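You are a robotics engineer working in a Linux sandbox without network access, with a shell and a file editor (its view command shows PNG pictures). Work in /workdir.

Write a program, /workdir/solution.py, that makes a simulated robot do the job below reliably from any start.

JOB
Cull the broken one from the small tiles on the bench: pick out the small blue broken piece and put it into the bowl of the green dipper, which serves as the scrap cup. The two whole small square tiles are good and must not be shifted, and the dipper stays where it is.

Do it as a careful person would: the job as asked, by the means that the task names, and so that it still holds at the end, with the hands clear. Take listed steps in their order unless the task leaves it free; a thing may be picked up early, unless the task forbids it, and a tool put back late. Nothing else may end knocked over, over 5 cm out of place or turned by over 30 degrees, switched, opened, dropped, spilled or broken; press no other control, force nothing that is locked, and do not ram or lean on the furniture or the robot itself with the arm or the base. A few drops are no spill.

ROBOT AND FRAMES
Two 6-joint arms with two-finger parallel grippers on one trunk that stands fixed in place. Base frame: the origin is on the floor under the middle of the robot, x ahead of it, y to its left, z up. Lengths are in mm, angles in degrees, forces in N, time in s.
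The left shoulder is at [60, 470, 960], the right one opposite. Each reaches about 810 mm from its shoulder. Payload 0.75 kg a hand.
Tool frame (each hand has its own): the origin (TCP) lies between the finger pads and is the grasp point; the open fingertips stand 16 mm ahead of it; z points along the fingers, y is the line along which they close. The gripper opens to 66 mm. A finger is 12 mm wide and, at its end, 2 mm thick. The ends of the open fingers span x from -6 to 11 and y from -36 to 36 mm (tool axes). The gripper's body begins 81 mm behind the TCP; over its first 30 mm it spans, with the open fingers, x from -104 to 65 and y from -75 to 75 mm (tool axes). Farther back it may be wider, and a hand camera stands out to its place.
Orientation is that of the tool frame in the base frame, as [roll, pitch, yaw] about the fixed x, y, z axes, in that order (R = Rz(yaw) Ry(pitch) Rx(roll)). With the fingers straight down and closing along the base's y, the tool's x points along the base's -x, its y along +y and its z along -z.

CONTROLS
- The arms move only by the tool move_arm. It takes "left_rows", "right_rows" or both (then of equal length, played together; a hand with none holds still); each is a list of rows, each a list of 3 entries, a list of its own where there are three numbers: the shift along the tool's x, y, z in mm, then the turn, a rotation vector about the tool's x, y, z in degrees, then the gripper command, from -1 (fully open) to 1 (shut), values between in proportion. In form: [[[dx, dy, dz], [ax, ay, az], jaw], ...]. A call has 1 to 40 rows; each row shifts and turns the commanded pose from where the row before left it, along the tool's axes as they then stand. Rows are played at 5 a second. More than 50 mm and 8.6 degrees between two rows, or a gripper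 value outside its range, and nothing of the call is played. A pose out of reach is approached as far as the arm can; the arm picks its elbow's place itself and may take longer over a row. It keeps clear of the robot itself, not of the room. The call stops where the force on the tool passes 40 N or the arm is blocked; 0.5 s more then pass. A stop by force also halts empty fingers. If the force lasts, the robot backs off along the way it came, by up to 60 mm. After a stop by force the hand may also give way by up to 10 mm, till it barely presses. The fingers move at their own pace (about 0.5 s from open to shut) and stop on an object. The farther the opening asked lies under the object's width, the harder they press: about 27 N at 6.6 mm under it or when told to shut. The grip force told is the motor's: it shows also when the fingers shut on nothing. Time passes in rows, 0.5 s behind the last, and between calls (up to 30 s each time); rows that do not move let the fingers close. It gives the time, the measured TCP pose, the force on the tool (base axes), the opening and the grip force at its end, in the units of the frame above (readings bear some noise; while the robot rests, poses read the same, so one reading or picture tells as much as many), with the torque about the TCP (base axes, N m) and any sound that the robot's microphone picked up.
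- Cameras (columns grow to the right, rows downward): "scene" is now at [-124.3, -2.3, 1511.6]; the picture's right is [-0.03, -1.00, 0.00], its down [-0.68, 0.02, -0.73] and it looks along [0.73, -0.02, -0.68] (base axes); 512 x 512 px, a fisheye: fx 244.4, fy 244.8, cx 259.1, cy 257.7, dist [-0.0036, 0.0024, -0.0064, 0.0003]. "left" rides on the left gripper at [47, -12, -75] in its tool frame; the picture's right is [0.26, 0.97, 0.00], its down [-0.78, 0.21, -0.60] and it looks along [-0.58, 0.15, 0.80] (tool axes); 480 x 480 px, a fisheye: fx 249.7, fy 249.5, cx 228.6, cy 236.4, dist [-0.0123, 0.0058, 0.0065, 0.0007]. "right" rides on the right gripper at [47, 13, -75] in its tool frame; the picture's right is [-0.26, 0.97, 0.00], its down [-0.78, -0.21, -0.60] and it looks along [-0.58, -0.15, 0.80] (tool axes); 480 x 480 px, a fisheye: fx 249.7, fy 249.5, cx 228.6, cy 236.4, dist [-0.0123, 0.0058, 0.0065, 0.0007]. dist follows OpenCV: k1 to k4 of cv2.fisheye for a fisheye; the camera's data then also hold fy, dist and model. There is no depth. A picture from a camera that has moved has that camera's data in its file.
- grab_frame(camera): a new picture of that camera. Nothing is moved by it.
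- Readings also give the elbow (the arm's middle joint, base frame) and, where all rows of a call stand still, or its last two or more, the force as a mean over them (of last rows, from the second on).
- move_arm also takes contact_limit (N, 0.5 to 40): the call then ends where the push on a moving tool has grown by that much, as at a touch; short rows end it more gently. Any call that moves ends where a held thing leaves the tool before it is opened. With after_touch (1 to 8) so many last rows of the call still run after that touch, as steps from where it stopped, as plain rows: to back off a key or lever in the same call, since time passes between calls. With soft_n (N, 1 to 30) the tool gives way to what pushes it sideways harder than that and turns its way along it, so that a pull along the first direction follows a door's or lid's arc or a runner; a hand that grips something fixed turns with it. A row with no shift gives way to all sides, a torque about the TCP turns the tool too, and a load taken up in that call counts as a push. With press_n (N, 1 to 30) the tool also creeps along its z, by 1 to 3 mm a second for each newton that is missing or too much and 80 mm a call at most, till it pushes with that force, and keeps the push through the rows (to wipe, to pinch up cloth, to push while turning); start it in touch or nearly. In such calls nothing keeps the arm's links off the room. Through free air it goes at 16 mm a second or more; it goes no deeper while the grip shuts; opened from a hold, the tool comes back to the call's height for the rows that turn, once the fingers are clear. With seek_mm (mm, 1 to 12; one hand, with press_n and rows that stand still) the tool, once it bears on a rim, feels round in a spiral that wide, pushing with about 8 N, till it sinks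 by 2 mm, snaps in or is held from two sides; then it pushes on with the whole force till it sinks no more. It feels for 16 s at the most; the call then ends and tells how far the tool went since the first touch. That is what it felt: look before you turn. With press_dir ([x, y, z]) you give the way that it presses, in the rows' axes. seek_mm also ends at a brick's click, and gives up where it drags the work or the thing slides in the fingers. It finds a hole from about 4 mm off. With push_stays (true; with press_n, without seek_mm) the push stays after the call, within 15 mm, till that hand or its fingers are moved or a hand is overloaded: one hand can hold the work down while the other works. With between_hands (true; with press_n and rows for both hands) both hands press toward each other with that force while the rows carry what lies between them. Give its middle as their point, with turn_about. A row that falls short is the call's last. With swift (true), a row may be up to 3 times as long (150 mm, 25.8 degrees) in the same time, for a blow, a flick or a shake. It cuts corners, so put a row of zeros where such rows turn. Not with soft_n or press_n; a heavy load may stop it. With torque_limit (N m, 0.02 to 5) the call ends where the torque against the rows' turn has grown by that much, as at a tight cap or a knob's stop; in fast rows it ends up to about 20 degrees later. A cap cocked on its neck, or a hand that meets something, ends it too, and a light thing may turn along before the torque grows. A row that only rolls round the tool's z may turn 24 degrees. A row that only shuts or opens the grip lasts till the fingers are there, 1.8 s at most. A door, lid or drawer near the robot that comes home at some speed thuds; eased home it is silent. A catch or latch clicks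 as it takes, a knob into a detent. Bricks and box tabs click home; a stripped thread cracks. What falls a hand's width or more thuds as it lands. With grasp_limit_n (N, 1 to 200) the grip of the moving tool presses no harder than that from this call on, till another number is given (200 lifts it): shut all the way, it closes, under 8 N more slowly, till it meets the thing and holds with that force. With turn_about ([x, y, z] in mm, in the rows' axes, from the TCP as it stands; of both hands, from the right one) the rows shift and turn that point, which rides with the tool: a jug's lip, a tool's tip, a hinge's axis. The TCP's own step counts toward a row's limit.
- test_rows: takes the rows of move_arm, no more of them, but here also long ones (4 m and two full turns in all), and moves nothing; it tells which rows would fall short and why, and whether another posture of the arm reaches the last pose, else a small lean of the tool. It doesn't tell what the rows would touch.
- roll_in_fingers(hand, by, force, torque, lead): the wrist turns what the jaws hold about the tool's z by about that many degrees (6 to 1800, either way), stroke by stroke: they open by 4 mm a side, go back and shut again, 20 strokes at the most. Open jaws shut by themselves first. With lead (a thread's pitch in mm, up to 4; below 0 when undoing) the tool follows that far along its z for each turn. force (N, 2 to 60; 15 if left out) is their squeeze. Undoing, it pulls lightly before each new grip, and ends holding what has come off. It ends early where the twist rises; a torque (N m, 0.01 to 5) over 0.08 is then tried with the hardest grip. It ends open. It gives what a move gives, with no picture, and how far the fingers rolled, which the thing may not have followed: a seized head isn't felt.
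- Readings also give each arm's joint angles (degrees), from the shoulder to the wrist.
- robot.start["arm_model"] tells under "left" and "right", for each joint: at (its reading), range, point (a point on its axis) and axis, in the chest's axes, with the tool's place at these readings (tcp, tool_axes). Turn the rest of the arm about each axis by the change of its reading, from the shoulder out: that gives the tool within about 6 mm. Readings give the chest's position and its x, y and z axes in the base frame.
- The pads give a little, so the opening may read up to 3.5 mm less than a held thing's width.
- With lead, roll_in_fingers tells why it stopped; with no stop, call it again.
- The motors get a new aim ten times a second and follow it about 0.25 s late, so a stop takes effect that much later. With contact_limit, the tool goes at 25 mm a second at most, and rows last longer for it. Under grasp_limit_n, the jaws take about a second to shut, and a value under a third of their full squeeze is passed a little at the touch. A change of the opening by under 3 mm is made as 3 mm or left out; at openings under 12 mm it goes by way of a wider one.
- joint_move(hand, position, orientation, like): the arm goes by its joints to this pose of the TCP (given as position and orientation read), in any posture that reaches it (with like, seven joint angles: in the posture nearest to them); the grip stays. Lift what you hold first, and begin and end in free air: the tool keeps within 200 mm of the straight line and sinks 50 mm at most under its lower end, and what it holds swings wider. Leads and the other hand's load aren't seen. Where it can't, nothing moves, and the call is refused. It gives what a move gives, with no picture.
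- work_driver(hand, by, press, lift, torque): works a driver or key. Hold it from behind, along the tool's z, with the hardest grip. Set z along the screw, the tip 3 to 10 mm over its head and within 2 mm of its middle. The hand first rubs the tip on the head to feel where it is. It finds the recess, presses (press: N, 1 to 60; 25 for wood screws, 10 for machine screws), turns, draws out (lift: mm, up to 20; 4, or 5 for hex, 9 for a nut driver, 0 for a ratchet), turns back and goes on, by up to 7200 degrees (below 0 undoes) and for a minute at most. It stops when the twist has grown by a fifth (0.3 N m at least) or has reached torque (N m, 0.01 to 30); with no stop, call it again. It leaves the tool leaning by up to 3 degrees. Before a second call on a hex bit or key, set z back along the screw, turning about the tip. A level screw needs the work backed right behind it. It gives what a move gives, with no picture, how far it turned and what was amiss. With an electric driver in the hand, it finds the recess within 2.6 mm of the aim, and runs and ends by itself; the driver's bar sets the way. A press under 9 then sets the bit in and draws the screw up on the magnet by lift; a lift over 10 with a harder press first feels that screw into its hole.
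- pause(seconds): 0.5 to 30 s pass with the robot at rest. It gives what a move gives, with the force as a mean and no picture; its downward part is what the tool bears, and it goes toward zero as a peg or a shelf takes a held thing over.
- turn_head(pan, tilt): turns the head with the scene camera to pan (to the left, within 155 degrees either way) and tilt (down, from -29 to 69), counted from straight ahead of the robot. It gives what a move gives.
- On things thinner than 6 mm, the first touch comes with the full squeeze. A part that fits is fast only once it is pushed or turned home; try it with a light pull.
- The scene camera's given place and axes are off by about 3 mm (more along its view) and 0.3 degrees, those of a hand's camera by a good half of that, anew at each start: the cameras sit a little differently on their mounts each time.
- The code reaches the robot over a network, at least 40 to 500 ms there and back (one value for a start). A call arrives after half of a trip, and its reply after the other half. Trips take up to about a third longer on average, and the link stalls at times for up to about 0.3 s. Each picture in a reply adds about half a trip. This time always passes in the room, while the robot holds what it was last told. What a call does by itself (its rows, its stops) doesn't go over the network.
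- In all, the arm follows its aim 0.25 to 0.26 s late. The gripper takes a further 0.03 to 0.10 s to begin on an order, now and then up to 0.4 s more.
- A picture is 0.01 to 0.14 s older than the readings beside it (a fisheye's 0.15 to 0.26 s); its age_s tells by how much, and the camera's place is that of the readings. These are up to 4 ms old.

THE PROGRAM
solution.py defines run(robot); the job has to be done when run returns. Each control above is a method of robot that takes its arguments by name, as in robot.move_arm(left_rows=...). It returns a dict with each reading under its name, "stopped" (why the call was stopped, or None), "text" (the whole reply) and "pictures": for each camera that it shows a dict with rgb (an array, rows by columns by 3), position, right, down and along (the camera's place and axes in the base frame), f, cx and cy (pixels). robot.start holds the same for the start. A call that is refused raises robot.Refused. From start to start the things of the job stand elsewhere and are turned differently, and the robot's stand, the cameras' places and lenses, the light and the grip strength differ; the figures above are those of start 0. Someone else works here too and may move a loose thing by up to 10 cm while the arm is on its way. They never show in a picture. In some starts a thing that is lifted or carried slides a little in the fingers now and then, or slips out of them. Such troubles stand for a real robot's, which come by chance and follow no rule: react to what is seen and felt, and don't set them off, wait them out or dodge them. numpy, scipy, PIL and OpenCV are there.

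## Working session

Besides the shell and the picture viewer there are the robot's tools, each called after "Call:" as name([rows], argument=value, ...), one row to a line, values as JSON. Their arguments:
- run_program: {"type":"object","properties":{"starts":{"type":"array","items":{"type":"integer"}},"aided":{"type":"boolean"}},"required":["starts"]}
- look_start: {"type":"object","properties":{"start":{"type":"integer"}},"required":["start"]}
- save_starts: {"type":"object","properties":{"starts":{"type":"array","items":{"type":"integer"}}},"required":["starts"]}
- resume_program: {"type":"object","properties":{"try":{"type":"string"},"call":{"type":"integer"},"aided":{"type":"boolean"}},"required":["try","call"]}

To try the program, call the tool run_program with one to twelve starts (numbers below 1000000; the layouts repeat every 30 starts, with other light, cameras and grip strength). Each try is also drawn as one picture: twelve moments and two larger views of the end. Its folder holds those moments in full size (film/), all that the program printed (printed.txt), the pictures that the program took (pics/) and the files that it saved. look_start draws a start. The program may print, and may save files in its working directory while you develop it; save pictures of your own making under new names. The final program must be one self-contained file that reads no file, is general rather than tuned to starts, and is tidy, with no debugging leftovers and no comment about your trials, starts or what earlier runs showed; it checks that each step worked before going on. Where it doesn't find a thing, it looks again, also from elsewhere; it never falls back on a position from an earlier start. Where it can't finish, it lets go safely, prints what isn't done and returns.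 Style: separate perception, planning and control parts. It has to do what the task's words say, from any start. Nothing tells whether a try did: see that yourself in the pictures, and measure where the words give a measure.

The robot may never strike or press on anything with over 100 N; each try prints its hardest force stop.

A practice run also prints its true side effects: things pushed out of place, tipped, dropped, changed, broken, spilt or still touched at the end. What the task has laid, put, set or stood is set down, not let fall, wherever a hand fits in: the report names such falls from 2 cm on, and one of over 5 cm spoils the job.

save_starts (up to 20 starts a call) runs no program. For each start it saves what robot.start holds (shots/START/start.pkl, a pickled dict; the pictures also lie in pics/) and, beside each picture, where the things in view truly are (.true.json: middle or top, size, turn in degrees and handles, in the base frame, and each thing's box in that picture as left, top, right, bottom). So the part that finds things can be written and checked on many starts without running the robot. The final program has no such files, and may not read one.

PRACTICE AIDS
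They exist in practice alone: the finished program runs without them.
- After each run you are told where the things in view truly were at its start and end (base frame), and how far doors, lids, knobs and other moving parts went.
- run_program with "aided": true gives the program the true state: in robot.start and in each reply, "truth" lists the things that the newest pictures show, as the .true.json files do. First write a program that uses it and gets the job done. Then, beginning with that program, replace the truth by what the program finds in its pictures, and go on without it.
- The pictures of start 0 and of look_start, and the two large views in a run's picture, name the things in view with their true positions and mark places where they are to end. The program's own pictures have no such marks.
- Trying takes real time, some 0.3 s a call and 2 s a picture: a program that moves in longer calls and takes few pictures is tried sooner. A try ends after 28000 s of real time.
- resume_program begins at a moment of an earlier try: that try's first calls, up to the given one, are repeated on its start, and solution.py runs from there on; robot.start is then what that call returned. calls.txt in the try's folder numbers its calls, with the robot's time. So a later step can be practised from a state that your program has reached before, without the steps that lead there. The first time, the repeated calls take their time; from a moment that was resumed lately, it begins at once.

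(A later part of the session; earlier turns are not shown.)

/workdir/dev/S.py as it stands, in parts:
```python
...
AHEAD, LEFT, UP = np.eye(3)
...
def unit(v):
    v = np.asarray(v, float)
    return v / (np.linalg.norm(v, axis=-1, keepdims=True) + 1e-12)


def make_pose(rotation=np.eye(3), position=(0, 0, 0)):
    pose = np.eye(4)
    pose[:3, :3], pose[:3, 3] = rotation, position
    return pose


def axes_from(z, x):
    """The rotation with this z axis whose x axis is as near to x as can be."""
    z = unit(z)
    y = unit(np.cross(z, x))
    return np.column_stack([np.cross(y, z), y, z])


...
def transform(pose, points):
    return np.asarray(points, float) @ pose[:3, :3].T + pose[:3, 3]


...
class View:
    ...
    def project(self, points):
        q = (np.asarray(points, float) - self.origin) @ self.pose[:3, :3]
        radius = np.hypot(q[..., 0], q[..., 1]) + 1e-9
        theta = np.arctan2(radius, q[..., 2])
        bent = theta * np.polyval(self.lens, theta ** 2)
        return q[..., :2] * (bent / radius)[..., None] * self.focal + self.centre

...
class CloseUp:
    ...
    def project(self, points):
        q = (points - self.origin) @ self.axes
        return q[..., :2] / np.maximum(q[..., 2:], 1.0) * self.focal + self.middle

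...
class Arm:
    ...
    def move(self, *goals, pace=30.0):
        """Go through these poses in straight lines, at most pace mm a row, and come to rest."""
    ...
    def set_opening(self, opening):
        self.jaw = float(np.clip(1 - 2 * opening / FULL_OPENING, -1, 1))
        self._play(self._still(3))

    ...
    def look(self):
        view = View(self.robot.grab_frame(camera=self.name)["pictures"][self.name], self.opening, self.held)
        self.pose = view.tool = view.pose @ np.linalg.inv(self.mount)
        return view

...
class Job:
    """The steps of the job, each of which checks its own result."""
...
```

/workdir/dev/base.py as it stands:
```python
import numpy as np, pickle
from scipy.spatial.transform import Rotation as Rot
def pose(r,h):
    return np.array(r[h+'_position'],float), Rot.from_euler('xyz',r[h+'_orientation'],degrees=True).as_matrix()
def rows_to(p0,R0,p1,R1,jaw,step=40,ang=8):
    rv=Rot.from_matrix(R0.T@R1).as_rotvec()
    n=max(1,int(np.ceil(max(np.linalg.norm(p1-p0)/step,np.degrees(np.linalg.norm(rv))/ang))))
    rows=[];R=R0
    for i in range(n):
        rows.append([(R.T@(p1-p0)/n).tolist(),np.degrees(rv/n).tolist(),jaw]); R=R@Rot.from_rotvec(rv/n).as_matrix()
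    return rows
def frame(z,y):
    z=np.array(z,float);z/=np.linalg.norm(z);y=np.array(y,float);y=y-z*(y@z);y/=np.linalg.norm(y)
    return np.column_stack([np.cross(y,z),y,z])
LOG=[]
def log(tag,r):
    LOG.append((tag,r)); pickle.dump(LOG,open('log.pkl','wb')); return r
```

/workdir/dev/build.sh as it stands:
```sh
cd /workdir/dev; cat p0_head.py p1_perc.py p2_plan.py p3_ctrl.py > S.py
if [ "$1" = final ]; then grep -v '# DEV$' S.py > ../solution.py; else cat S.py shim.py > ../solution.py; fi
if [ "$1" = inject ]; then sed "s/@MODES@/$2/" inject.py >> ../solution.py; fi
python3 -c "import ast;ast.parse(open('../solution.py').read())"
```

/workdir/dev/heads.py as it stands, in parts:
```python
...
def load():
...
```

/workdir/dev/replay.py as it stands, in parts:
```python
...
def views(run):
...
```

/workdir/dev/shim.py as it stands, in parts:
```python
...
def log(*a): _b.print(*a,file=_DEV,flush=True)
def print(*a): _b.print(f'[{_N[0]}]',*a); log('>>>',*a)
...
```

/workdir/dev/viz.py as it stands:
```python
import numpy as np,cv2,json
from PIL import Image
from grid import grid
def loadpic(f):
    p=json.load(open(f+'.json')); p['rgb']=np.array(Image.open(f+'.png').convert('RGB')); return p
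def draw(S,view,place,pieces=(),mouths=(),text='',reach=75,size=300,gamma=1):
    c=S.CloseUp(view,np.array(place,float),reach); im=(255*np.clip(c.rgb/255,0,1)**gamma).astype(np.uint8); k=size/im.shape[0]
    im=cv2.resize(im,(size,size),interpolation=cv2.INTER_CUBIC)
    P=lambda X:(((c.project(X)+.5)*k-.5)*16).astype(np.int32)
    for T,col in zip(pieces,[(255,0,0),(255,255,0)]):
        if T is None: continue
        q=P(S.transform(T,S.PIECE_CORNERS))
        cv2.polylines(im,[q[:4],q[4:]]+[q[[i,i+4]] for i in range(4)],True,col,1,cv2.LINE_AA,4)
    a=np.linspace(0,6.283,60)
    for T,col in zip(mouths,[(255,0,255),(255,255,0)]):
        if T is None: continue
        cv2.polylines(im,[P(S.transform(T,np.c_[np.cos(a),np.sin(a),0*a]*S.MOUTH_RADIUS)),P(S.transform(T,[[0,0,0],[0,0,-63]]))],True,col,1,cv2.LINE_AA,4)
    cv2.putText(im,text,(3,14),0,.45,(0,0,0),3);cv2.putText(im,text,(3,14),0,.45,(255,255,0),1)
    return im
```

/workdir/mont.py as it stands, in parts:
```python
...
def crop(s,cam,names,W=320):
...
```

```bash
cd /workdir/runs; sed -n 1,90p 015_start187/dev.txt | cut -c1-200
```

```text
 1 t=2.6 right n=9 [282.3, -266.9, 1136.0] F [10.7, 10.6, 7.1] w 66.0 0.1 q [ 42  -9  86   0 104  42]   
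 2 t=5.7 left n=12 [283.4, 267.7, 1137.2] F [10.9, -12.0, 8.9] w 66.0 0.0 q [ 42  -9  85   0 104  42]   
      peak 0.298
   [4s] spot_tiles [ 454. -180.  882.]
      green 0.500
   [6s] spot_bowl [485.  34. 920.]
 7 t=13.6 left n=18 [370.6, 28.9, 1018.5] F [2.6, -3.5, 8.4] w 66.0 0.0 q [ 57  16  82  -7  52 -16]   
 9 t=17.1 left n=12 [503.1, 77.3, 1055.6] F [-21.2, 16.3, -10.9] w 66.0 0.0 q [ 41  28  56   3  66 -35]   
        tilt 19 to -107
   [10l] find_bowl q=1.00 (array([474.7,  31.8, 921.8]), array([-9.9, -1.9,  1.8])) [18.  -5.6  0. ]
 11 t=30.7 left n=23 [281.7, 267.9, 1138.2] F [10.9, -10.6, 10.6] w 66.0 0.0 q [ 42  -9  85   0 104  42]   
      peak 0.156
   [13s] spot_piece [ 456. -176.  891.]
 14 t=37.5 right n=21 [438.5, -188.6, 981.6] F [1.6, 1.1, 7.6] w 66.0 0.1 q [ 37  13  90   0  62 -54]   
   [15r] find_resting_piece q=0.92 (array([ 452.5, -179.3,  888.9]), array([-3.5, -3.3, -2.1])) 
 16 t=41.7 right n=3 [438.0, -188.5, 979.4] F [-2.5, -1.7, 0.8] w 60.1 0.1 q [ 36  13  90   0  62 -54]   
 17 t=43.8 right n=7 [454.8, -202.7, 946.7] F [-16.8, -7.4, -3.6] w 60.1 0.0 q [ 28  20  86  15  67 -74]   
 18 t=45.2 right n=3 [457.4, -200.7, 949.7] F [-16.6, -7.5, -3.2] w 60.1 0.0 q [ 28  20  85  15  68 -74]   
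   [19r] track_resting_piece q=0.82 (array([ 451.1, -178.3,  889.5]), array([-1.4,  1.1,  0.6])) [-1.2 -2.7  0.2]
      gap 45 miss [ 2.6 -2.4  0.2]
 20 t=48.2 right n=5 [458.8, -193.1, 934.9] F [3.7, 0.8, 6.0] w 60.1 0.1 q [ 29  22  85  15  65 -74]   
 21 t=49.6 right n=3 [454.9, -194.3, 927.5] F [5.8, 2.6, 5.2] w 60.1 0.1 q [ 29  22  87  16  64 -74]   
 22 t=50.9 right n=3 [454.6, -194.1, 927.3] F [0.2, -0.1, 1.0] w 60.1 0.0 q [ 29  22  87  16  64 -74]   
 23 t=52.3 right n=3 [454.4, -194.5, 927.1] F [-1.9, -1.5, -2.5] w 60.1 0.1 q [ 29  22  87  15  64 -74]   
   [24r] track_resting_piece q=0.93 (array([ 451.3, -178.6,  890. ]), array([ 0.1, -0.3,  0.5])) [-0.4  0.3 -0.1]
      gap 25 miss [2.7 1.  4. ]
 25 t=55.0 right n=4 [455.2, -190.9, 927.7] F [-7.5, -5.6, 1.3] w 60.1 0.1 q [ 30  22  87  15  63 -73]   
 26 t=56.5 right n=4 [456.7, -189.4, 924.4] F [-6.7, -5.1, 6.7] w 60.1 0.1 q [ 30  22  87  15  63 -73]   
 27 t=57.9 right n=3 [457.0, -189.7, 924.1] F [-18.4, -11.2, 6.8] w 60.1 0.0 q [ 30  22  87  15  63 -73]   
 28 t=59.2 right n=3 [457.2, -189.7, 924.0] F [-13.6, -6.2, 12.5] w 60.1 0.1 q [ 30  23  86  15  63 -73]   
   [29r] track_resting_piece q=0.90 (array([ 451.6, -178.4,  889.7]), array([ 0.3,  0.2, -0.3])) [ 0.1 -0.5  0.1]
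      gap 12 miss [-0.9 -2.1 -5. ]
 30 t=61.7 right n=4 [459.9, -187.9, 923.1] F [-5.3, -3.7, 21.3] w 60.1 0.1 q [ 30  23  86  15  62 -74]   
 31 t=63.2 right n=4 [456.4, -187.9, 900.9] F [5.1, 0.9, 14.5] w 59.8 0.1 q [ 30  25  88  16  60 -74]   
   [32r] track_resting_piece q=0.95 (array([ 452.5, -178.4,  890.2]), array([ 0.9, -0. ,  0.5])) [-0.1  0.9  1.1]
      gap 0 miss [3.7 1.  6.3]
 33 t=66.1 right n=6 [448.3, -199.5, 910.5] F [-0.3, 1.6, -10.0] w 60.1 0.1 q [ 29  24  87  15  66 -74]   
 34 t=67.9 right n=5 [457.3, -197.3, 931.6] F [2.4, 0.5, -8.0] w 60.1 0.1 q [ 30  22  86  13  64 -73]   
 35 t=69.2 right n=3 [457.9, -192.7, 934.9] F [13.1, 6.1, -3.1] w 60.1 0.0 q [ 30  21  86  13  63 -73]   
 36 t=70.5 right n=3 [457.4, -192.3, 935.3] F [9.2, 5.7, -2.7] w 60.1 0.0 q [ 30  21  86  13  63 -74]   
 37 t=71.9 right n=3 [457.2, -192.1, 935.8] F [7.0, 4.3, -1.4] w 60.1 0.1 q [ 30  21  86  13  63 -74]   
   [38r] track_resting_piece q=0.93 (array([ 448.4, -180.8,  889.4]), array([-4.1, -2.4, -0.8])) [-0.  -0.8 -0.9]
      gap 25 miss [-2.8 -6.4 -3.3]
 39 t=74.4 right n=3 [451.0, -195.5, 926.6] F [16.1, 10.7, 0.2] w 60.1 0.0 q [ 30  21  88  14  62 -74]   
 40 t=75.7 right n=3 [451.5, -196.1, 930.9] F [17.7, 9.9, -1.0] w 60.1 0.1 q [ 30  20  89  14  62 -74]   
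   [41r] track_resting_piece q=0.90 (array([ 448.4, -180.7,  889.9]), array([-0.1,  0.1,  0.5])) [-0.2 -0.2  0.1]
      gap 25 miss [ 1.5 -0.2  0.5]
 42 t=78.4 right n=4 [453.1, -192.2, 930.1] F [8.6, 4.3, 2.9] w 60.1 0.2 q [ 30  20  89  14  60 -74]   
 43 t=80.0 right n=4 [452.2, -192.2, 926.8] F [-4.6, -2.5, 1.4] w 60.1 0.0 q [ 30  20  90  14  60 -74]   
 44 t=81.3 right n=3 [451.6, -192.3, 918.4] F [-3.2, -2.1, 3.2] w 60.1 0.0 q [ 30  21  90  14  60 -74]   
   [45r] track_resting_piece q=0.95 (array([ 448.4, -180.7,  889.9]), array([0.1, 0. , 0. ])) [0.2 0.2 0. ]
      gap 12 miss [ 1.1 -0.1  0.7]
 46 t=83.8 right n=3 [452.7, -190.4, 912.7] F [1.6, -0.3, 5.4] w 60.1 0.1 q [ 31  22  90  14  59 -74]   
 47 t=85.2 right n=3 [453.6, -189.6, 909.7] F [1.1, 0.2, 5.8] w 60.1 0.0 q [ 31  22  90  14  58 -74]   
 48 t=86.5 right n=3 [453.3, -189.0, 907.7] F [1.9, 0.2, 6.2] w 60.1 0.1 q [ 31  22  90  14  58 -74]   
   [49r] track_resting_piece q=0.95 (array([ 448.3, -180.8,  889.9]), array([-0.1, -0.1,  0. ])) [-0.1  0.3  0.1]
      gap 0 miss [ 0.9 -1.   0.1]
 50 t=89.0 right n=3 [453.3, -188.4, 907.0] F [1.4, 0.7, 8.2] w 42.9 32.5 q [ 31  22  90  14  58 -74]   
 51 t=90.9 right n=6 [440.8, -190.5, 958.0] F [3.0, 1.4, -9.6] w 42.9 33.1 q [ 31  19  85  13  69 -71]   
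   [52r] track_held_piece q=1.00 (array([ 437.8, -180. ,  939.6]), array([ 1.5,  2.6, -1.4])) [ 1.3  2.9 -0.1]
 53 t=96.2 right n=17 [457.4, -61.0, 1022.2] F [-1.8, -1.8, 3.9] w 42.9 33.0 q [ 32  24  80  55  56 -80]   
 54 t=98.0 right n=5 [456.0, -59.7, 1002.4] F [1.4, 0.1, 5.4] w 42.9 32.9 q [ 32  25  82  57  54 -83]   
   [55r] track_held_piece q=0.93 (array([453.6, -43.5, 996.3]), array([-0.9, -4.2,  0.8])) [-2.1  0.8  1.7]
 56 t=103.4 left n=19 [436.7, 17.6, 1095.4] F [-14.6, 14.7, -6.2] w 66.0 0.0 q [42 18 73 36 48 37]   
   [57l] track_piece q=0.96 (array([451. , -45.3, 994.2]), array([-2.6, -1.8, -2.1])) [-1.3  5.5 -0.6]
 58 t=106.2 left n=3 [436.7, 16.4, 1095.4] F [-13.8, 13.8, -7.2] w 52.0 0.0 q [42 18 73 36 48 37]   
 59 t=108.8 left n=9 [443.6, 14.5, 1051.2] F [3.1, -2.9, 6.9] w 52.0 0.0 q [40 22 77 46 45 29]   
 60 t=110.3 left n=4 [444.1, 18.3, 1041.2] F [-4.4, 2.9, 1.1] w 52.0 0.0 q [40 22 78 46 45 29]   
 61 t=111.6 left n=3 [443.6, 19.0, 1040.1] F [-4.3, 2.5, -0.3] w 52.0 0.0 q [40 22 78 46 46 29]   
 62 t=113.0 left n=3 [443.3, 19.0, 1039.9] F [-1.7, 0.5, 0.3] w 52.0 0.1 q [40 22 78 46 46 29]   
   [63l] track_piece q=0.94 (array([452.9, -44.5, 993.2]), array([ 1.9,  0.8, -1. ])) [ 0.9 -0.8 -0.7]
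      gap 60 miss [2.5 3.5 1.2]
 64 t=115.7 left n=6 [450.3, -2.4, 1027.1] F [-15.2, 15.2, -3.1] w 52.0 0.1 q [41 26 74 45 45 31]   
 65 t=117.0 left n=3 [450.4, -4.4, 1024.0] F [-14.5, 13.4, -2.1] w 52.0 0.1 q [41 27 74 45 44 31]   
   [66l] track_piece q=0.79 (array([452.8, -44.3, 991.5]), array([-0.1,  0.2, -1.6])) [-0.5  0.4  0.3]
      gap 30 miss [-0.2 -0.7 -0.8]
 67 t=120.0 left n=6 [454.3, -28.0, 1004.7] F [-16.5, 16.6, -2.7] w 52.0 0.0 q [43 32 69 44 43 32]   
   [68l] track_piece q=0.76 (array([452.7, -42.9, 992.2]), array([-0.1,  1.4,  0.7])) [ 0.2 -0.6 -0.4]
      gap 0 miss [-0.3 -0.3  1.2]
 69 t=122.4 left n=3 [455.0, -27.8, 1003.6] F [-11.6, 12.6, -0.9] w 17.2 33.3 q [43 32 69 44 43 32]   
 70 t=124.0 right n=3 [455.9, -60.0, 996.9] F [-4.1, -3.5, 0.6] w 65.8 0.1 q [ 32  25  83  57  53 -83]   
 71 t=126.5 right n=9 [457.4, -121.1, 1031.2] F [17.1, 9.3, -0.8] w 65.8 0.0 q [ 25  18  86  56  61 -83]   
 72 t=131.9 right n=23 [282.6, -269.5, 1133.6] F [2.4, 1.4, -7.1] w 65.8 0.0 q [ 42  -9  86   0 104  42]   
>>> INJECT C
 73 t=133.6 left n=3 [454.9, -29.4, 1003.9] F [-2.3, 3.9, 0.7] w 62.7 0.0 q [43 32 69 44 43 32]   
 74 t=135.4 left n=3 [454.9, -29.6, 1003.8] F [-3.0, 3.7, 1.8] w 0.0 25.6 q [43 32 69 44 43 32]   
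 75 t=142.9 left n=22 [448.2, 35.2, 1016.5] F [-18.9, 25.1, -9.6] w 0.0 24.7 q [ 52  40  40 -12  86   7]   
>>> Setback: the piece slipped out of the left hand.
 76 t=144.6 left n=3 [449.0, 33.6, 1017.5] F [-5.6, 7.1, -0.5] w 52.3 0.0 q [ 52  40  40 -12  85   7]   
 77 t=149.0 left n=18 [283.2, 267.2, 1137.6] F [7.7, -9.7, 6.5] w 52.3 0.0 q [ 42  -9  85   0 104  42]   
```

```bash
cd /workdir; sed -n 25,36p runs/015_start187/calls.txt | cut -c1-200; cat > solution.py <<'E'
from PIL import Image
def run(robot):
    print(robot.start["right_position"], robot.start["right_orientation"])
    for pan, tilt in ((-20, 45),):
        robot.turn_head(pan=pan, tilt=tilt)
        Image.fromarray(robot.grab_frame(camera="scene")["pictures"]["scene"]["rgb"]).save("head.png")
    Image.fromarray(robot.grab_frame(camera="left")["pictures"]["left"]["rgb"]).save("left.png")
E
```

```text
25 55.0 s move_arm
26 56.5 s move_arm
27 57.9 s move_arm
28 59.2 s move_arm
29 59.4 s grab_frame
30 61.7 s move_arm
31 63.2 s move_arm
32 63.4 s grab_frame
33 66.1 s move_arm
34 67.9 s move_arm
35 69.2 s move_arm
36 70.5 s move_arm
```

Call:
resume_program(try="015_start187", call=30)

```text
start 187: the program ran to its end; ended at 64 s after 3 calls; force stops 0; side effects: none; picture: runs/016_start187/film.png
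truly, at the start (base frame, mm): broken tile piece middle [453.0, -182.0, 891.0], turned -90.0 degrees; green dipper middle [457.0, 3.0, 871.0], turned -125.0 degrees; small diamond tile middle [450.0, -180.0, 874.0], turned -90.0 degrees; stirring stick middle [560.0, -246.0, 1006.0], turned -115.0 degrees; small flower tile middle [450.0, -180.0, 858.0], turned -90.0 degrees; ladle middle [431.0, 332.0, 973.0], turned 99.0 degrees; grey rag middle [649.0, -313.0, 1017.0], turned -120.0 degrees; round wooden lid middle [700.0, -220.0, 986.0], turned -90.0 degrees; slurry basin middle [483.0, 397.0, 959.0], turned -90.0 degrees; rusty corner iron middle [708.0, -95.0, 1016.0], turned -78.0 degrees
truly, at the end (base frame, mm): broken tile piece middle [453.0, -182.0, 891.0], turned -90.0 degrees; green dipper middle [457.0, 3.0, 871.0], turned -125.0 degrees; small diamond tile middle [450.0, -180.0, 874.0], turned -90.0 degrees; small flower tile middle [450.0, -180.0, 858.0], turned -90.0 degrees; stirring stick middle [562.0, -245.0, 1006.0], turned -115.0 degrees; grey rag middle [650.0, -313.0, 1017.0], turned -121.0 degrees; round wooden lid middle [702.0, -220.0, 986.0], turned -91.0 degrees; ladle middle [431.0, 332.0, 973.0], turned 99.0 degrees; rusty corner iron middle [712.0, -95.0, 1016.0], turned -79.0 degrees; upturned steel tray middle [739.0, -135.0, 912.0], turned -90.0 degrees; slurry basin middle [483.0, 397.0, 959.0], turned -90.0 degrees; wooden lath middle [485.0, -540.0, 858.0], turned -102.0 degrees; pink pot middle [801.0, -277.0, 1073.0], turned -90.0 degrees; grey bottle middle [724.0, 147.0, 1008.0], turned -176.0 degrees
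[460.1, -187.7, 923.1] [-176.1, 16.1, -82.2]
```

View /workdir/runs/016_start187/film.png

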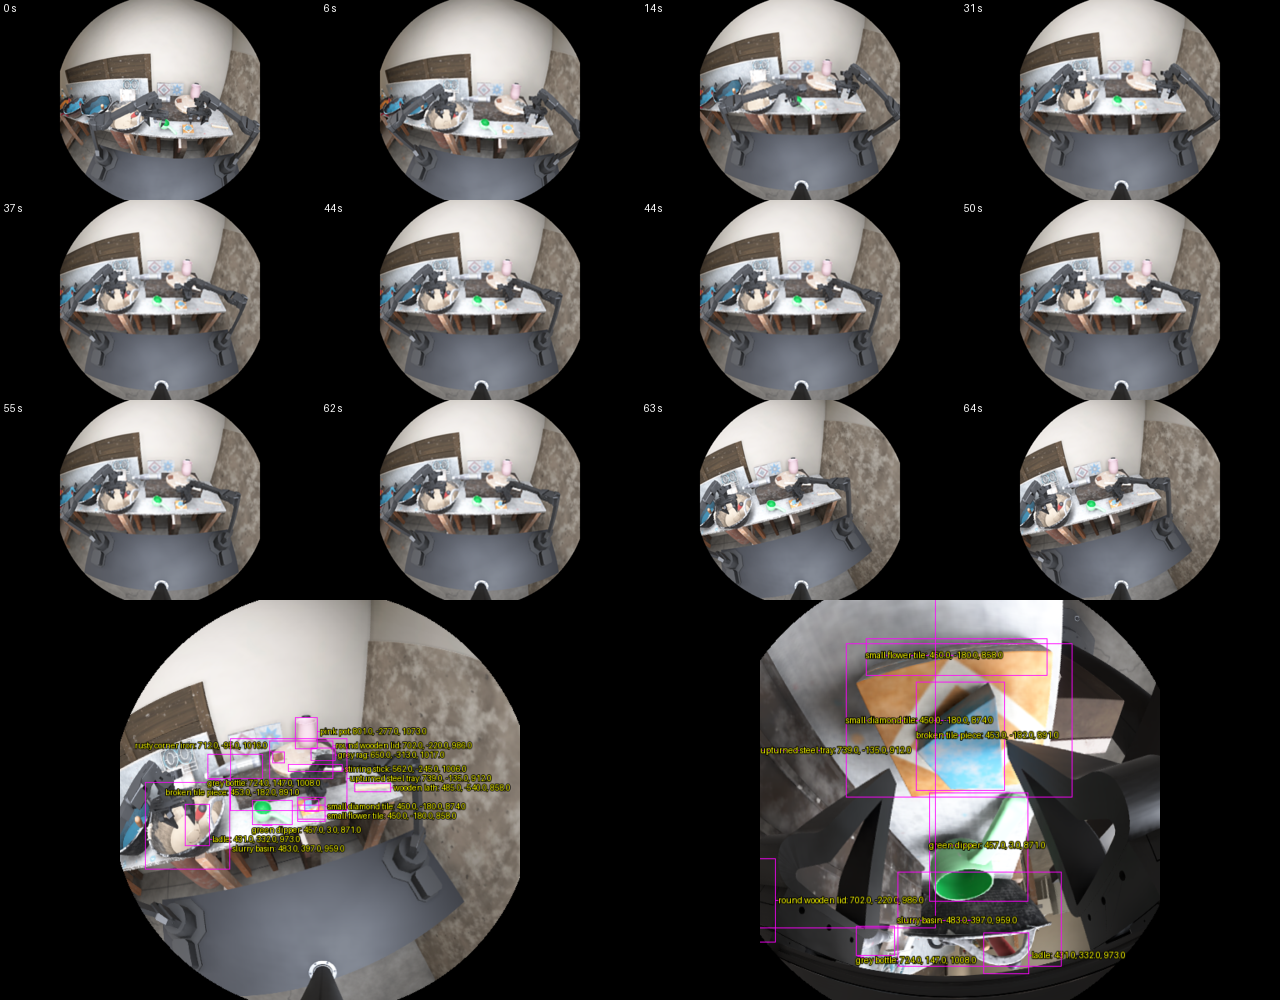

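```bash
cd /workdir/runs/016_start187; ls . film; python3 -c "
from PIL import Image
a=Image.open('head.png').crop((180,130,400,350)).resize((800,800),Image.BICUBIC); b=Image.open('left.png').resize((800,800),Image.BICUBIC)
c=Image.new('RGB',(1600,800)); c.paste(a,(0,0)); c.paste(b,(800,0)); c.save('/workdir/v.png')"
```

```text
.:
calls.txt
film
film.png
head.png
left.png
pics
printed.txt
solution.py

film:
00_0s.png
01_6s.png
02_14s.png
03_31s.png
04_37s.png
05_44s.png
06_44s.png
07_50s.png
08_55s.png
09_62s.png
10_63s.png
11_64s.png
```

View /workdir/v.png

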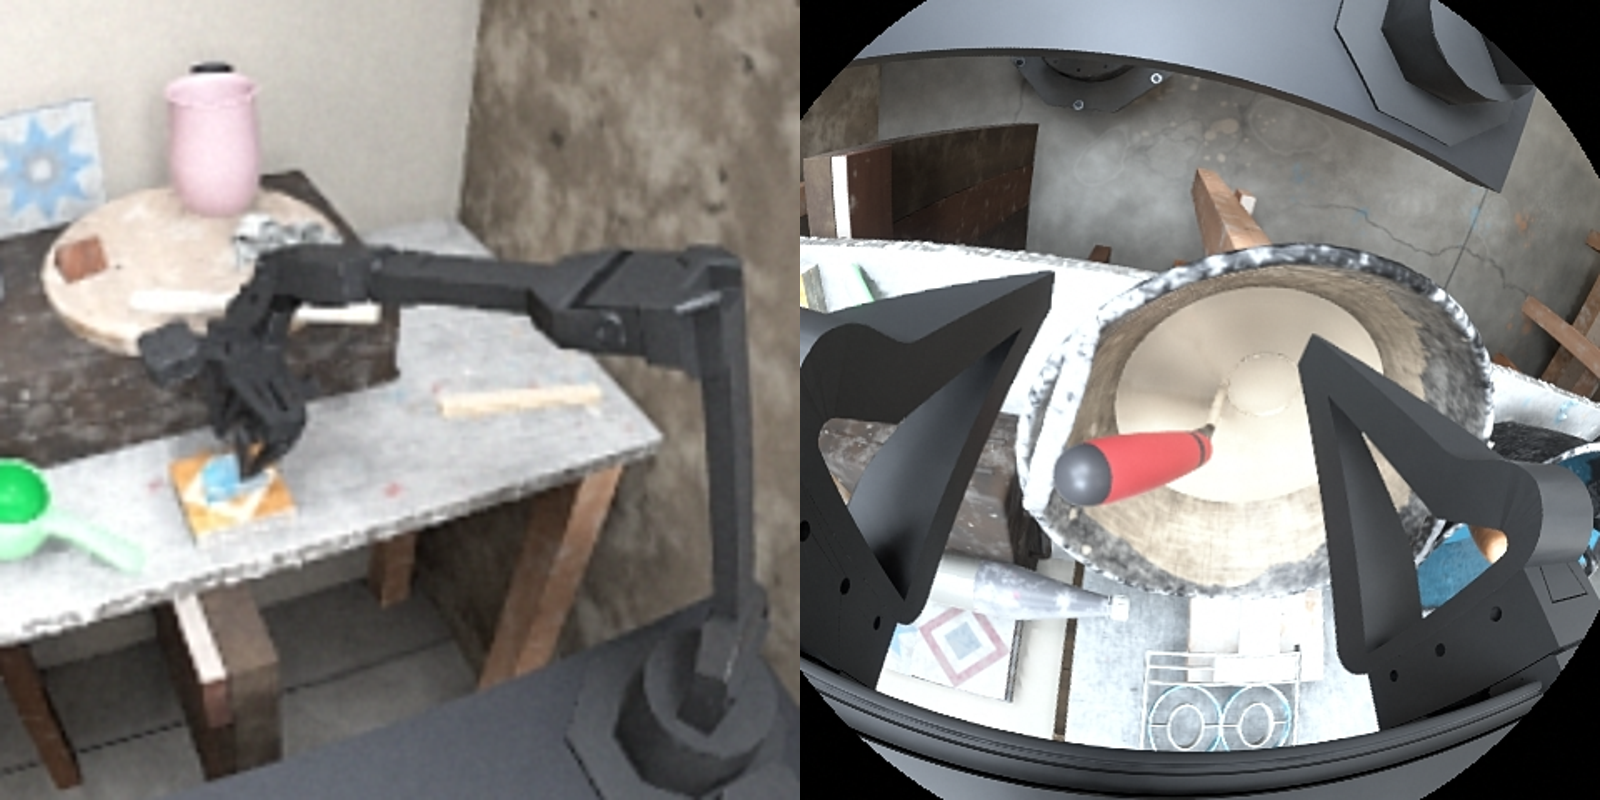

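```bash
cd /workdir/dev; sh build.sh; cat >> ../solution.py <<'E'

def _run(robot):
    job=Job(robot); R,L=job.arms
    R.move(make_pose(axes_from(-UP,LEFT),(400,-110,1060)))
    L.move(make_pose(axes_from(unit((0,-1,-1)),unit((0,-1,1))),(400,100,1130)), make_pose(axes_from(unit((0,-1,-.05)),UP),(400,60,1130)))
    for o in (66,55,43):
        R.set_opening(o); L.look(); R.look()
E
python3 - <<'E'
import pickle
st=pickle.load(open('/workdir/shots/0/start.pkl','rb')); print(st.keys())
E
```

```text
dict_keys(['stopped', 'text', 'clock', 'left_position', 'left_orientation', 'left_force', 'left_moment', 'left_width', 'left_finger_force', 'left_joint angles', 'left_elbow', 'right_position', 'right_orientation', 'right_force', 'right_moment', 'right_width', 'right_finger_force', 'right_joint angles', 'right_elbow', 'chest position', 'chest axes', 'head pan, tilt', 'pictures', 'arm_model'])
```

Call:
run_program(starts=[0])

```text
start 0: the program ran to its end; ended at 16 s after 11 calls; force stops 0; side effects: none; picture: runs/017_start0/film.png
truly, at the start (base frame, mm): broken tile piece middle [503.0, -133.0, 891.0], turned -90.0 degrees; green dipper middle [552.0, 17.0, 871.0], turned -95.0 degrees; small diamond tile middle [500.0, -130.0, 874.0], turned -90.0 degrees; small flower tile middle [500.0, -130.0, 858.0], turned -90.0 degrees; stirring stick middle [610.0, -197.0, 1006.0], turned -115.0 degrees; ladle middle [481.0, 381.0, 973.0], turned 99.0 degrees
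truly, at the end (base frame, mm): broken tile piece middle [503.0, -133.0, 891.0], turned -90.0 degrees; green dipper middle [552.0, 17.0, 871.0], turned -95.0 degrees; small diamond tile middle [500.0, -130.0, 874.0], turned -90.0 degrees; small flower tile middle [500.0, -130.0, 858.0], turned -90.0 degrees; stirring stick middle [610.0, -197.0, 1006.0], turned -115.0 degrees; grey rag middle [699.0, -264.0, 1017.0], turned -120.0 degrees; round wooden lid middle [750.0, -170.0, 986.0], turned -90.0 degrees; rusty corner iron middle [758.0, -45.0, 1016.0], turned -78.0 degrees; ladle middle [481.0, 381.0, 973.0], turned 99.0 degrees; grey bottle middle [774.0, 197.0, 1008.0], turned -176.0 degrees; upturned steel tray middle [788.0, -85.0, 912.0], turned -90.0 degrees
```

```bash
cd /workdir/dev; cat replay.py | head -30; cat > t49.py <<'E'
from replay import *
import cv2
from PIL import Image
V,F=views('../runs/017_start0')
print(V.keys())
tags=list(V.keys()); ims=[]
L=[t for t in tags if t.endswith('l')]; R=[t for t in tags if t.endswith('r')]
for l,r in zip(L,R):
    v=V[l](); T=V[r]().tool
    # orthophoto on the plane x=-20 .. of the right tool
    y,z=np.meshgrid(np.arange(-100,100,1/3),np.arange(-150,30,1/3))
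    px=v.project(S.transform(T,np.stack([0*y+15,y,z],-1))).astype(np.float32)
    im=cv2.remap(v.rgb,px[...,0],px[...,1],cv2.INTER_CUBIC); im=(255*np.clip(im/255,0,1)**.6).astype(np.uint8)
    for Y in(-75,0,75): cv2.line(im,(3*(Y+100),0),(3*(Y+100),600),(255,0,0),1)
    for Z in(-81,-55,16): cv2.line(im,(0,3*(Z+150)),(600,3*(Z+150)),(255,0,0),1)
    ims.append(im); print(S.transform(np.linalg.inv(T),v.origin))
Image.fromarray(np.hstack(ims)).save('../v.png')
E
python3 t49.py
```

```text
import S,pickle,numpy as np,sys,time
from base import pose
from viz import draw,grid
np.set_printoptions(suppress=True,precision=1,linewidth=200)
def views(run):
    st,L,F=pickle.load(open(f'{run}/log.pkl','rb')); last=st; V={}
    M={h:np.linalg.inv(S.make_pose(*pose(st,h)[::-1]))@S.View(st['pictures'][h]).pose for h in('left','right')}
    def mk(p,c,w):
        v=S.View(p,w); v.tool=v.pose@np.linalg.inv(M[c]); return v
    for i,(n,k,r) in enumerate(L):
        if n=='grab_frame':
            for c,p in r['pictures'].items():
                if c=='scene': V[p['tag']]=lambda p=p:S.View(p)
                else: V[p['tag']]=lambda p=p,c=c,w=last[c+'_width']:mk(p,c,w)
        elif 'left_position' in r: last=r
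    return V,F
dict_keys(['4l', '5r', '7l', '8r', '10l', '11r'])
[ 250.3   17.8 -119.9]
[ 250.1   16.5 -119.1]
[ 250.1   16.2 -118.7]
```

View /workdir/v.png

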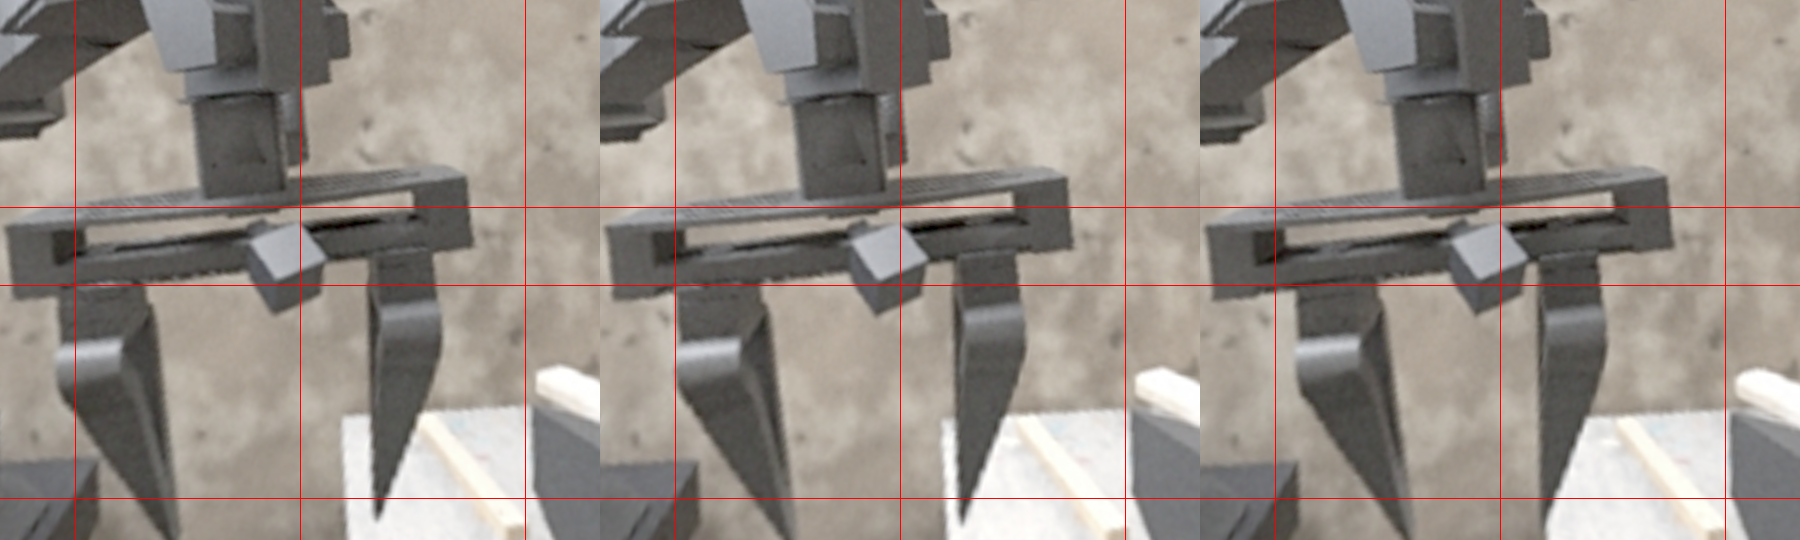

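```bash
cd /workdir/dev; cat > t50.py <<'E'
from replay import *
import glob
np.set_printoptions(precision=2)
def torques(st,r,h):
    sh=np.array(st['arm_model'][h]['point'])[1]+st['chest position']; el=np.array(r[h+'_elbow']); p=np.array(r[h+'_position']); F=np.array(r[h+'_force']); M=np.array(r[h+'_moment'])
    ax=S.unit(np.cross(el-sh,S.UP))
    return np.array([(np.cross(p-o,F)/1000+M)@a for o,a in((sh,ax),(el,ax),(sh,S.UP))])
if __name__=='__main__':
  for run in sorted(glob.glob('../runs/01[345]*')):
    st,L,F=pickle.load(open(run+'/log.pkl','rb'))
    out=run[8:]
    for h in('right','left'):
        T=[(i+1,*torques(st,r,h)) for i,(n,k,r) in enumerate(L) if n=='move_arm' and h+'_rows' in k]
        T=np.array(T); o=np.argsort(-T[:,1])
        out+=' | %s sh: first %.1f med+ %.1f top '%(h[0],T[0,1],np.median(T[T[:,1]>1.5,1]))+' '.join('%d:%.1f'%(T[i,0],T[i,1]) for i in o[:3])+' min %.1f'%T[:,1].min()+' el %.1f %.1f'%(T[:,2].min(),T[:,2].max())
    print(out)
E
python3 t50.py
```

```text
013_start71 | r sh: first 0.1 med+ 2.5 top 14:3.0 24:2.6 33:2.3 min -4.3 el -5.6 5.6 | l sh: first 0.4 med+ 2.0 top 73:3.4 75:3.3 62:2.8 min -4.6 el -7.9 4.7
013_start72 | r sh: first -0.2 med+ 3.4 top 26:3.8 14:3.7 16:3.5 min -5.3 el -7.1 4.6 | l sh: first -0.1 med+ 2.6 top 65:3.0 51:2.9 74:2.8 min -4.6 el -7.6 7.5
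013_start73 | r sh: first -0.1 med+ 2.8 top 31:6.4 32:6.2 30:5.7 min -4.9 el -6.1 6.0 | l sh: first 0.2 med+ 3.2 top 111:4.9 110:4.0 80:4.0 min -4.9 el -7.5 8.0
013_start74 | r sh: first 0.4 med+ 2.2 top 14:3.0 33:2.9 16:2.5 min -5.5 el -6.8 4.9 | l sh: first 0.1 med+ 2.5 top 82:3.7 74:3.2 61:3.0 min -5.1 el -8.1 7.5
013_start75 | r sh: first 0.2 med+ 2.7 top 59:6.1 61:5.4 26:3.8 min -5.0 el -7.1 5.5 | l sh: first 0.2 med+ 2.7 top 70:3.7 102:3.2 86:3.1 min -5.7 el -8.1 7.7
013_start76 | r sh: first 0.6 med+ 2.9 top 26:4.4 27:4.0 28:3.7 min -4.9 el -6.6 6.7 | l sh: first -0.3 med+ 2.7 top 9:3.5 67:3.4 76:3.1 min -3.2 el -6.5 6.9
013_start77 | r sh: first -0.4 med+ 2.7 top 14:3.4 33:3.2 16:2.7 min -4.8 el -5.8 3.9 | l sh: first -0.1 med+ 2.8 top 38:3.3 75:3.2 47:3.2 min -4.4 el -7.1 7.3
013_start78 | r sh: first -0.1 med+ 2.3 top 23:3.3 22:3.1 14:3.0 min -4.3 el -6.6 6.4 | l sh: first -0.3 med+ nan top 43:0.4 2:-0.3 47:-0.6 min -3.7 el -2.6 3.7
013_start79 | r sh: first 0.0 med+ 2.8 top 26:3.2 20:3.1 25:3.0 min -4.8 el -2.7 4.5 | l sh: first 0.1 med+ 2.4 top 38:3.2 42:3.2 37:3.1 min -4.4 el -7.6 7.7
013_start80 | r sh: first 0.1 med+ 2.7 top 30:3.6 20:3.1 14:2.9 min -4.2 el -7.2 6.0 | l sh: first 0.4 med+ 2.7 top 55:3.2 65:2.9 58:2.8 min -5.0 el -8.5 7.5
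013_start81 | r sh: first 0.4 med+ 2.2 top 73:2.9 14:2.6 64:2.5 min -4.0 el -6.5 5.6 | l sh: first -1.1 med+ 2.1 top 83:3.5 117:3.1 105:2.9 min -5.3 el -8.0 7.4
013_start82 | r sh: first 0.2 med+ 2.4 top 29:4.0 14:2.9 33:2.7 min -4.0 el -5.9 4.0 | l sh: first 0.1 med+ 2.9 top 71:6.4 38:3.2 70:3.1 min -4.1 el -6.7 7.7
014_start147 | r sh: first 0.2 med+ 2.0 top 14:3.3 16:2.3 38:2.3 min -4.6 el -7.2 5.6 | l sh: first 0.1 med+ 2.6 top 78:4.1 63:3.8 43:3.3 min -5.1 el -8.1 6.5
014_start163 | r sh: first -0.0 med+ 2.4 top 35:4.6 39:2.7 14:2.7 min -3.9 el -5.5 4.4 | l sh: first 0.0 med+ 1.9 top 44:3.7 45:2.8 76:2.0 min -4.2 el -7.1 7.0
014_start168 | r sh: first 0.2 med+ 2.6 top 32:3.3 33:3.0 20:2.9 min -4.4 el -5.7 5.6 | l sh: first 0.0 med+ 2.6 top 84:2.9 83:2.9 58:2.6 min -4.3 el -6.9 5.0
014_start83 | r sh: first 0.2 med+ 3.7 top 40:6.5 47:4.3 36:4.2 min -5.8 el -8.3 6.4 | l sh: first 0.4 med+ 2.2 top 66:3.8 88:3.1 87:2.8 min -5.5 el -7.5 7.0
014_start84 | r sh: first -0.2 med+ 2.7 top 38:3.1 31:3.0 37:3.0 min -4.6 el -6.1 5.6 | l sh: first -0.1 med+ 2.6 top 67:3.2 43:3.0 68:3.0 min -4.5 el -7.7 7.2
014_start85 | r sh: first 0.4 med+ 3.0 top 31:3.6 14:3.3 20:3.2 min -4.1 el -7.2 6.9 | l sh: first -0.3 med+ 2.2 top 64:3.5 58:3.3 48:3.1 min -2.9 el -6.5 6.4
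014_start86 | r sh: first -0.1 med+ 2.8 top 21:3.2 22:3.1 14:3.1 min -4.4 el -6.6 6.2 | l sh: first -0.1 med+ 2.0 top 47:3.1 46:2.7 72:2.5 min -3.8 el -6.1 6.8
014_start88 | r sh: first -0.2 med+ 2.9 top 29:3.6 33:3.6 36:3.2 min -4.8 el -7.1 4.3 | l sh: first 0.3 med+ 2.5 top 78:3.3 43:3.2 7:3.0 min -4.0 el -7.8 7.3
014_start89 | r sh: first 0.0 med+ 2.6 top 14:3.1 34:3.1 20:2.6 min -4.6 el -5.7 3.9 | l sh: first 0.3 med+ 1.9 top 67:2.5 50:2.4 68:2.0 min -3.9 el -5.6 6.7
014_start90 | r sh: first 0.1 med+ 2.6 top 47:3.3 35:3.2 41:2.8 min -5.3 el -6.2 5.8 | l sh: first -0.2 med+ 3.3 top 79:3.4 77:3.3 80:2.5 min -5.8 el -8.1 6.3
014_start91 | r sh: first -0.3 med+ 2.9 top 14:3.7 30:3.3 16:2.9 min -4.6 el -6.6 6.3 | l sh: first -0.2 med+ 2.5 top 69:3.0 70:3.0 50:3.0 min -4.6 el -5.9 7.4
014_start93 | r sh: first 0.0 med+ 2.7 top 32:3.5 44:3.3 31:3.2 min -5.4 el -7.1 7.0 | l sh: first 0.1 med+ 2.4 top 73:3.5 102:3.1 105:3.0 min -4.6 el -7.5 6.8
015_start180 | r sh: first 0.1 med+ 2.7 top 31:3.2 14:3.1 111:3.1 min -3.9 el -6.9 6.0 | l sh: first 0.0 med+ 3.1 top 76:3.8 92:3.6 80:3.5 min -5.4 el -7.7 5.2
015_start182 | r sh: first 0.2 med+ 3.2 top 22:4.9 21:4.1 14:4.1 min -5.8 el -8.5 8.3 | l sh: first 0.3 med+ 2.6 top 97:3.4 103:3.3 102:3.2 min -5.6 el -8.0 5.9
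015_start184 | r sh: first -0.1 med+ 2.7 top 36:4.1 103:3.4 81:3.3 min -4.5 el -6.7 6.3 | l sh: first 0.4 med+ 2.7 top 64:3.5 51:3.1 55:2.7 min -4.4 el -6.9 4.7
015_start187 | r sh: first -0.2 med+ 2.6 top 30:11.3 31:6.6 28:6.5 min -4.9 el -6.9 6.0 | l sh: first 0.1 med+ 2.9 top 7:3.9 137:3.7 139:3.6 min -5.4 el -8.3 5.3
015_start189 | r sh: first 0.3 med+ 3.2 top 70:4.3 177:3.9 174:3.9 min -5.5 el -7.8 6.0 | l sh: first 0.1 med+ nan top 188:0.3 65:0.3 250:0.2 min -4.6 el -7.3 4.7
015_start191 | r sh: first -0.1 med+ 2.6 top 33:4.0 76:3.8 79:2.9 min -4.6 el -5.4 5.0 | l sh: first 0.0 med+ 3.0 top 130:3.9 128:3.7 85:3.7 min -5.3 el -8.3 5.6
015_start193 | r sh: first 0.2 med+ 2.1 top 80:4.0 63:3.0 14:2.6 min -4.2 el -5.9 5.4 | l sh: first 0.4 med+ 2.8 top 90:3.3 106:2.9 89:2.9 min -4.3 el -7.3 4.3
015_start195 | r sh: first 0.5 med+ 4.4 top 202:21.1 167:20.2 244:19.4 min -6.4 el -8.7 15.5 | l sh: first 0.0 med+ nan top 43:1.4 70:0.5 60:0.3 min -4.5 el -7.5 4.8
015_start197 | r sh: first -0.1 med+ 2.6 top 31:6.0 37:3.5 49:3.1 min -4.4 el -6.0 5.8 | l sh: first -0.2 med+ 2.4 top 77:3.4 104:3.4 101:2.9 min -4.1 el -7.1 6.1
015_start199 | r sh: first -0.1 med+ 2.7 top 36:3.7 29:3.2 35:3.0 min -5.0 el -7.5 7.3 | l sh: first 0.3 med+ 2.8 top 48:3.6 110:3.3 104:3.1 min -5.4 el -7.7 4.8
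015_start201 | r sh: first -1.2 med+ 2.6 top 67:4.2 48:2.9 28:2.9 min -4.6 el -6.6 3.9 | l sh: first -1.4 med+ 3.0 top 90:4.0 100:3.4 89:2.7 min -4.8 el -8.1 4.8
015_start206 | r sh: first -0.0 med+ 2.7 top 101:3.7 14:3.7 20:3.6 min -4.7 el -7.3 6.2 | l sh: first -0.1 med+ 2.3 top 54:3.5 76:3.1 80:3.1 min -5.7 el -6.6 6.6
numpy/_core/fromnumeric.py:3860: RuntimeWarning: Mean of empty slice.
  return _methods._mean(a, axis=axis, dtype=dtype,
numpy/_core/_methods.py:144: RuntimeWarning: invalid value encountered in scalar divide
  ret = ret.dtype.type(ret / rcount)
```

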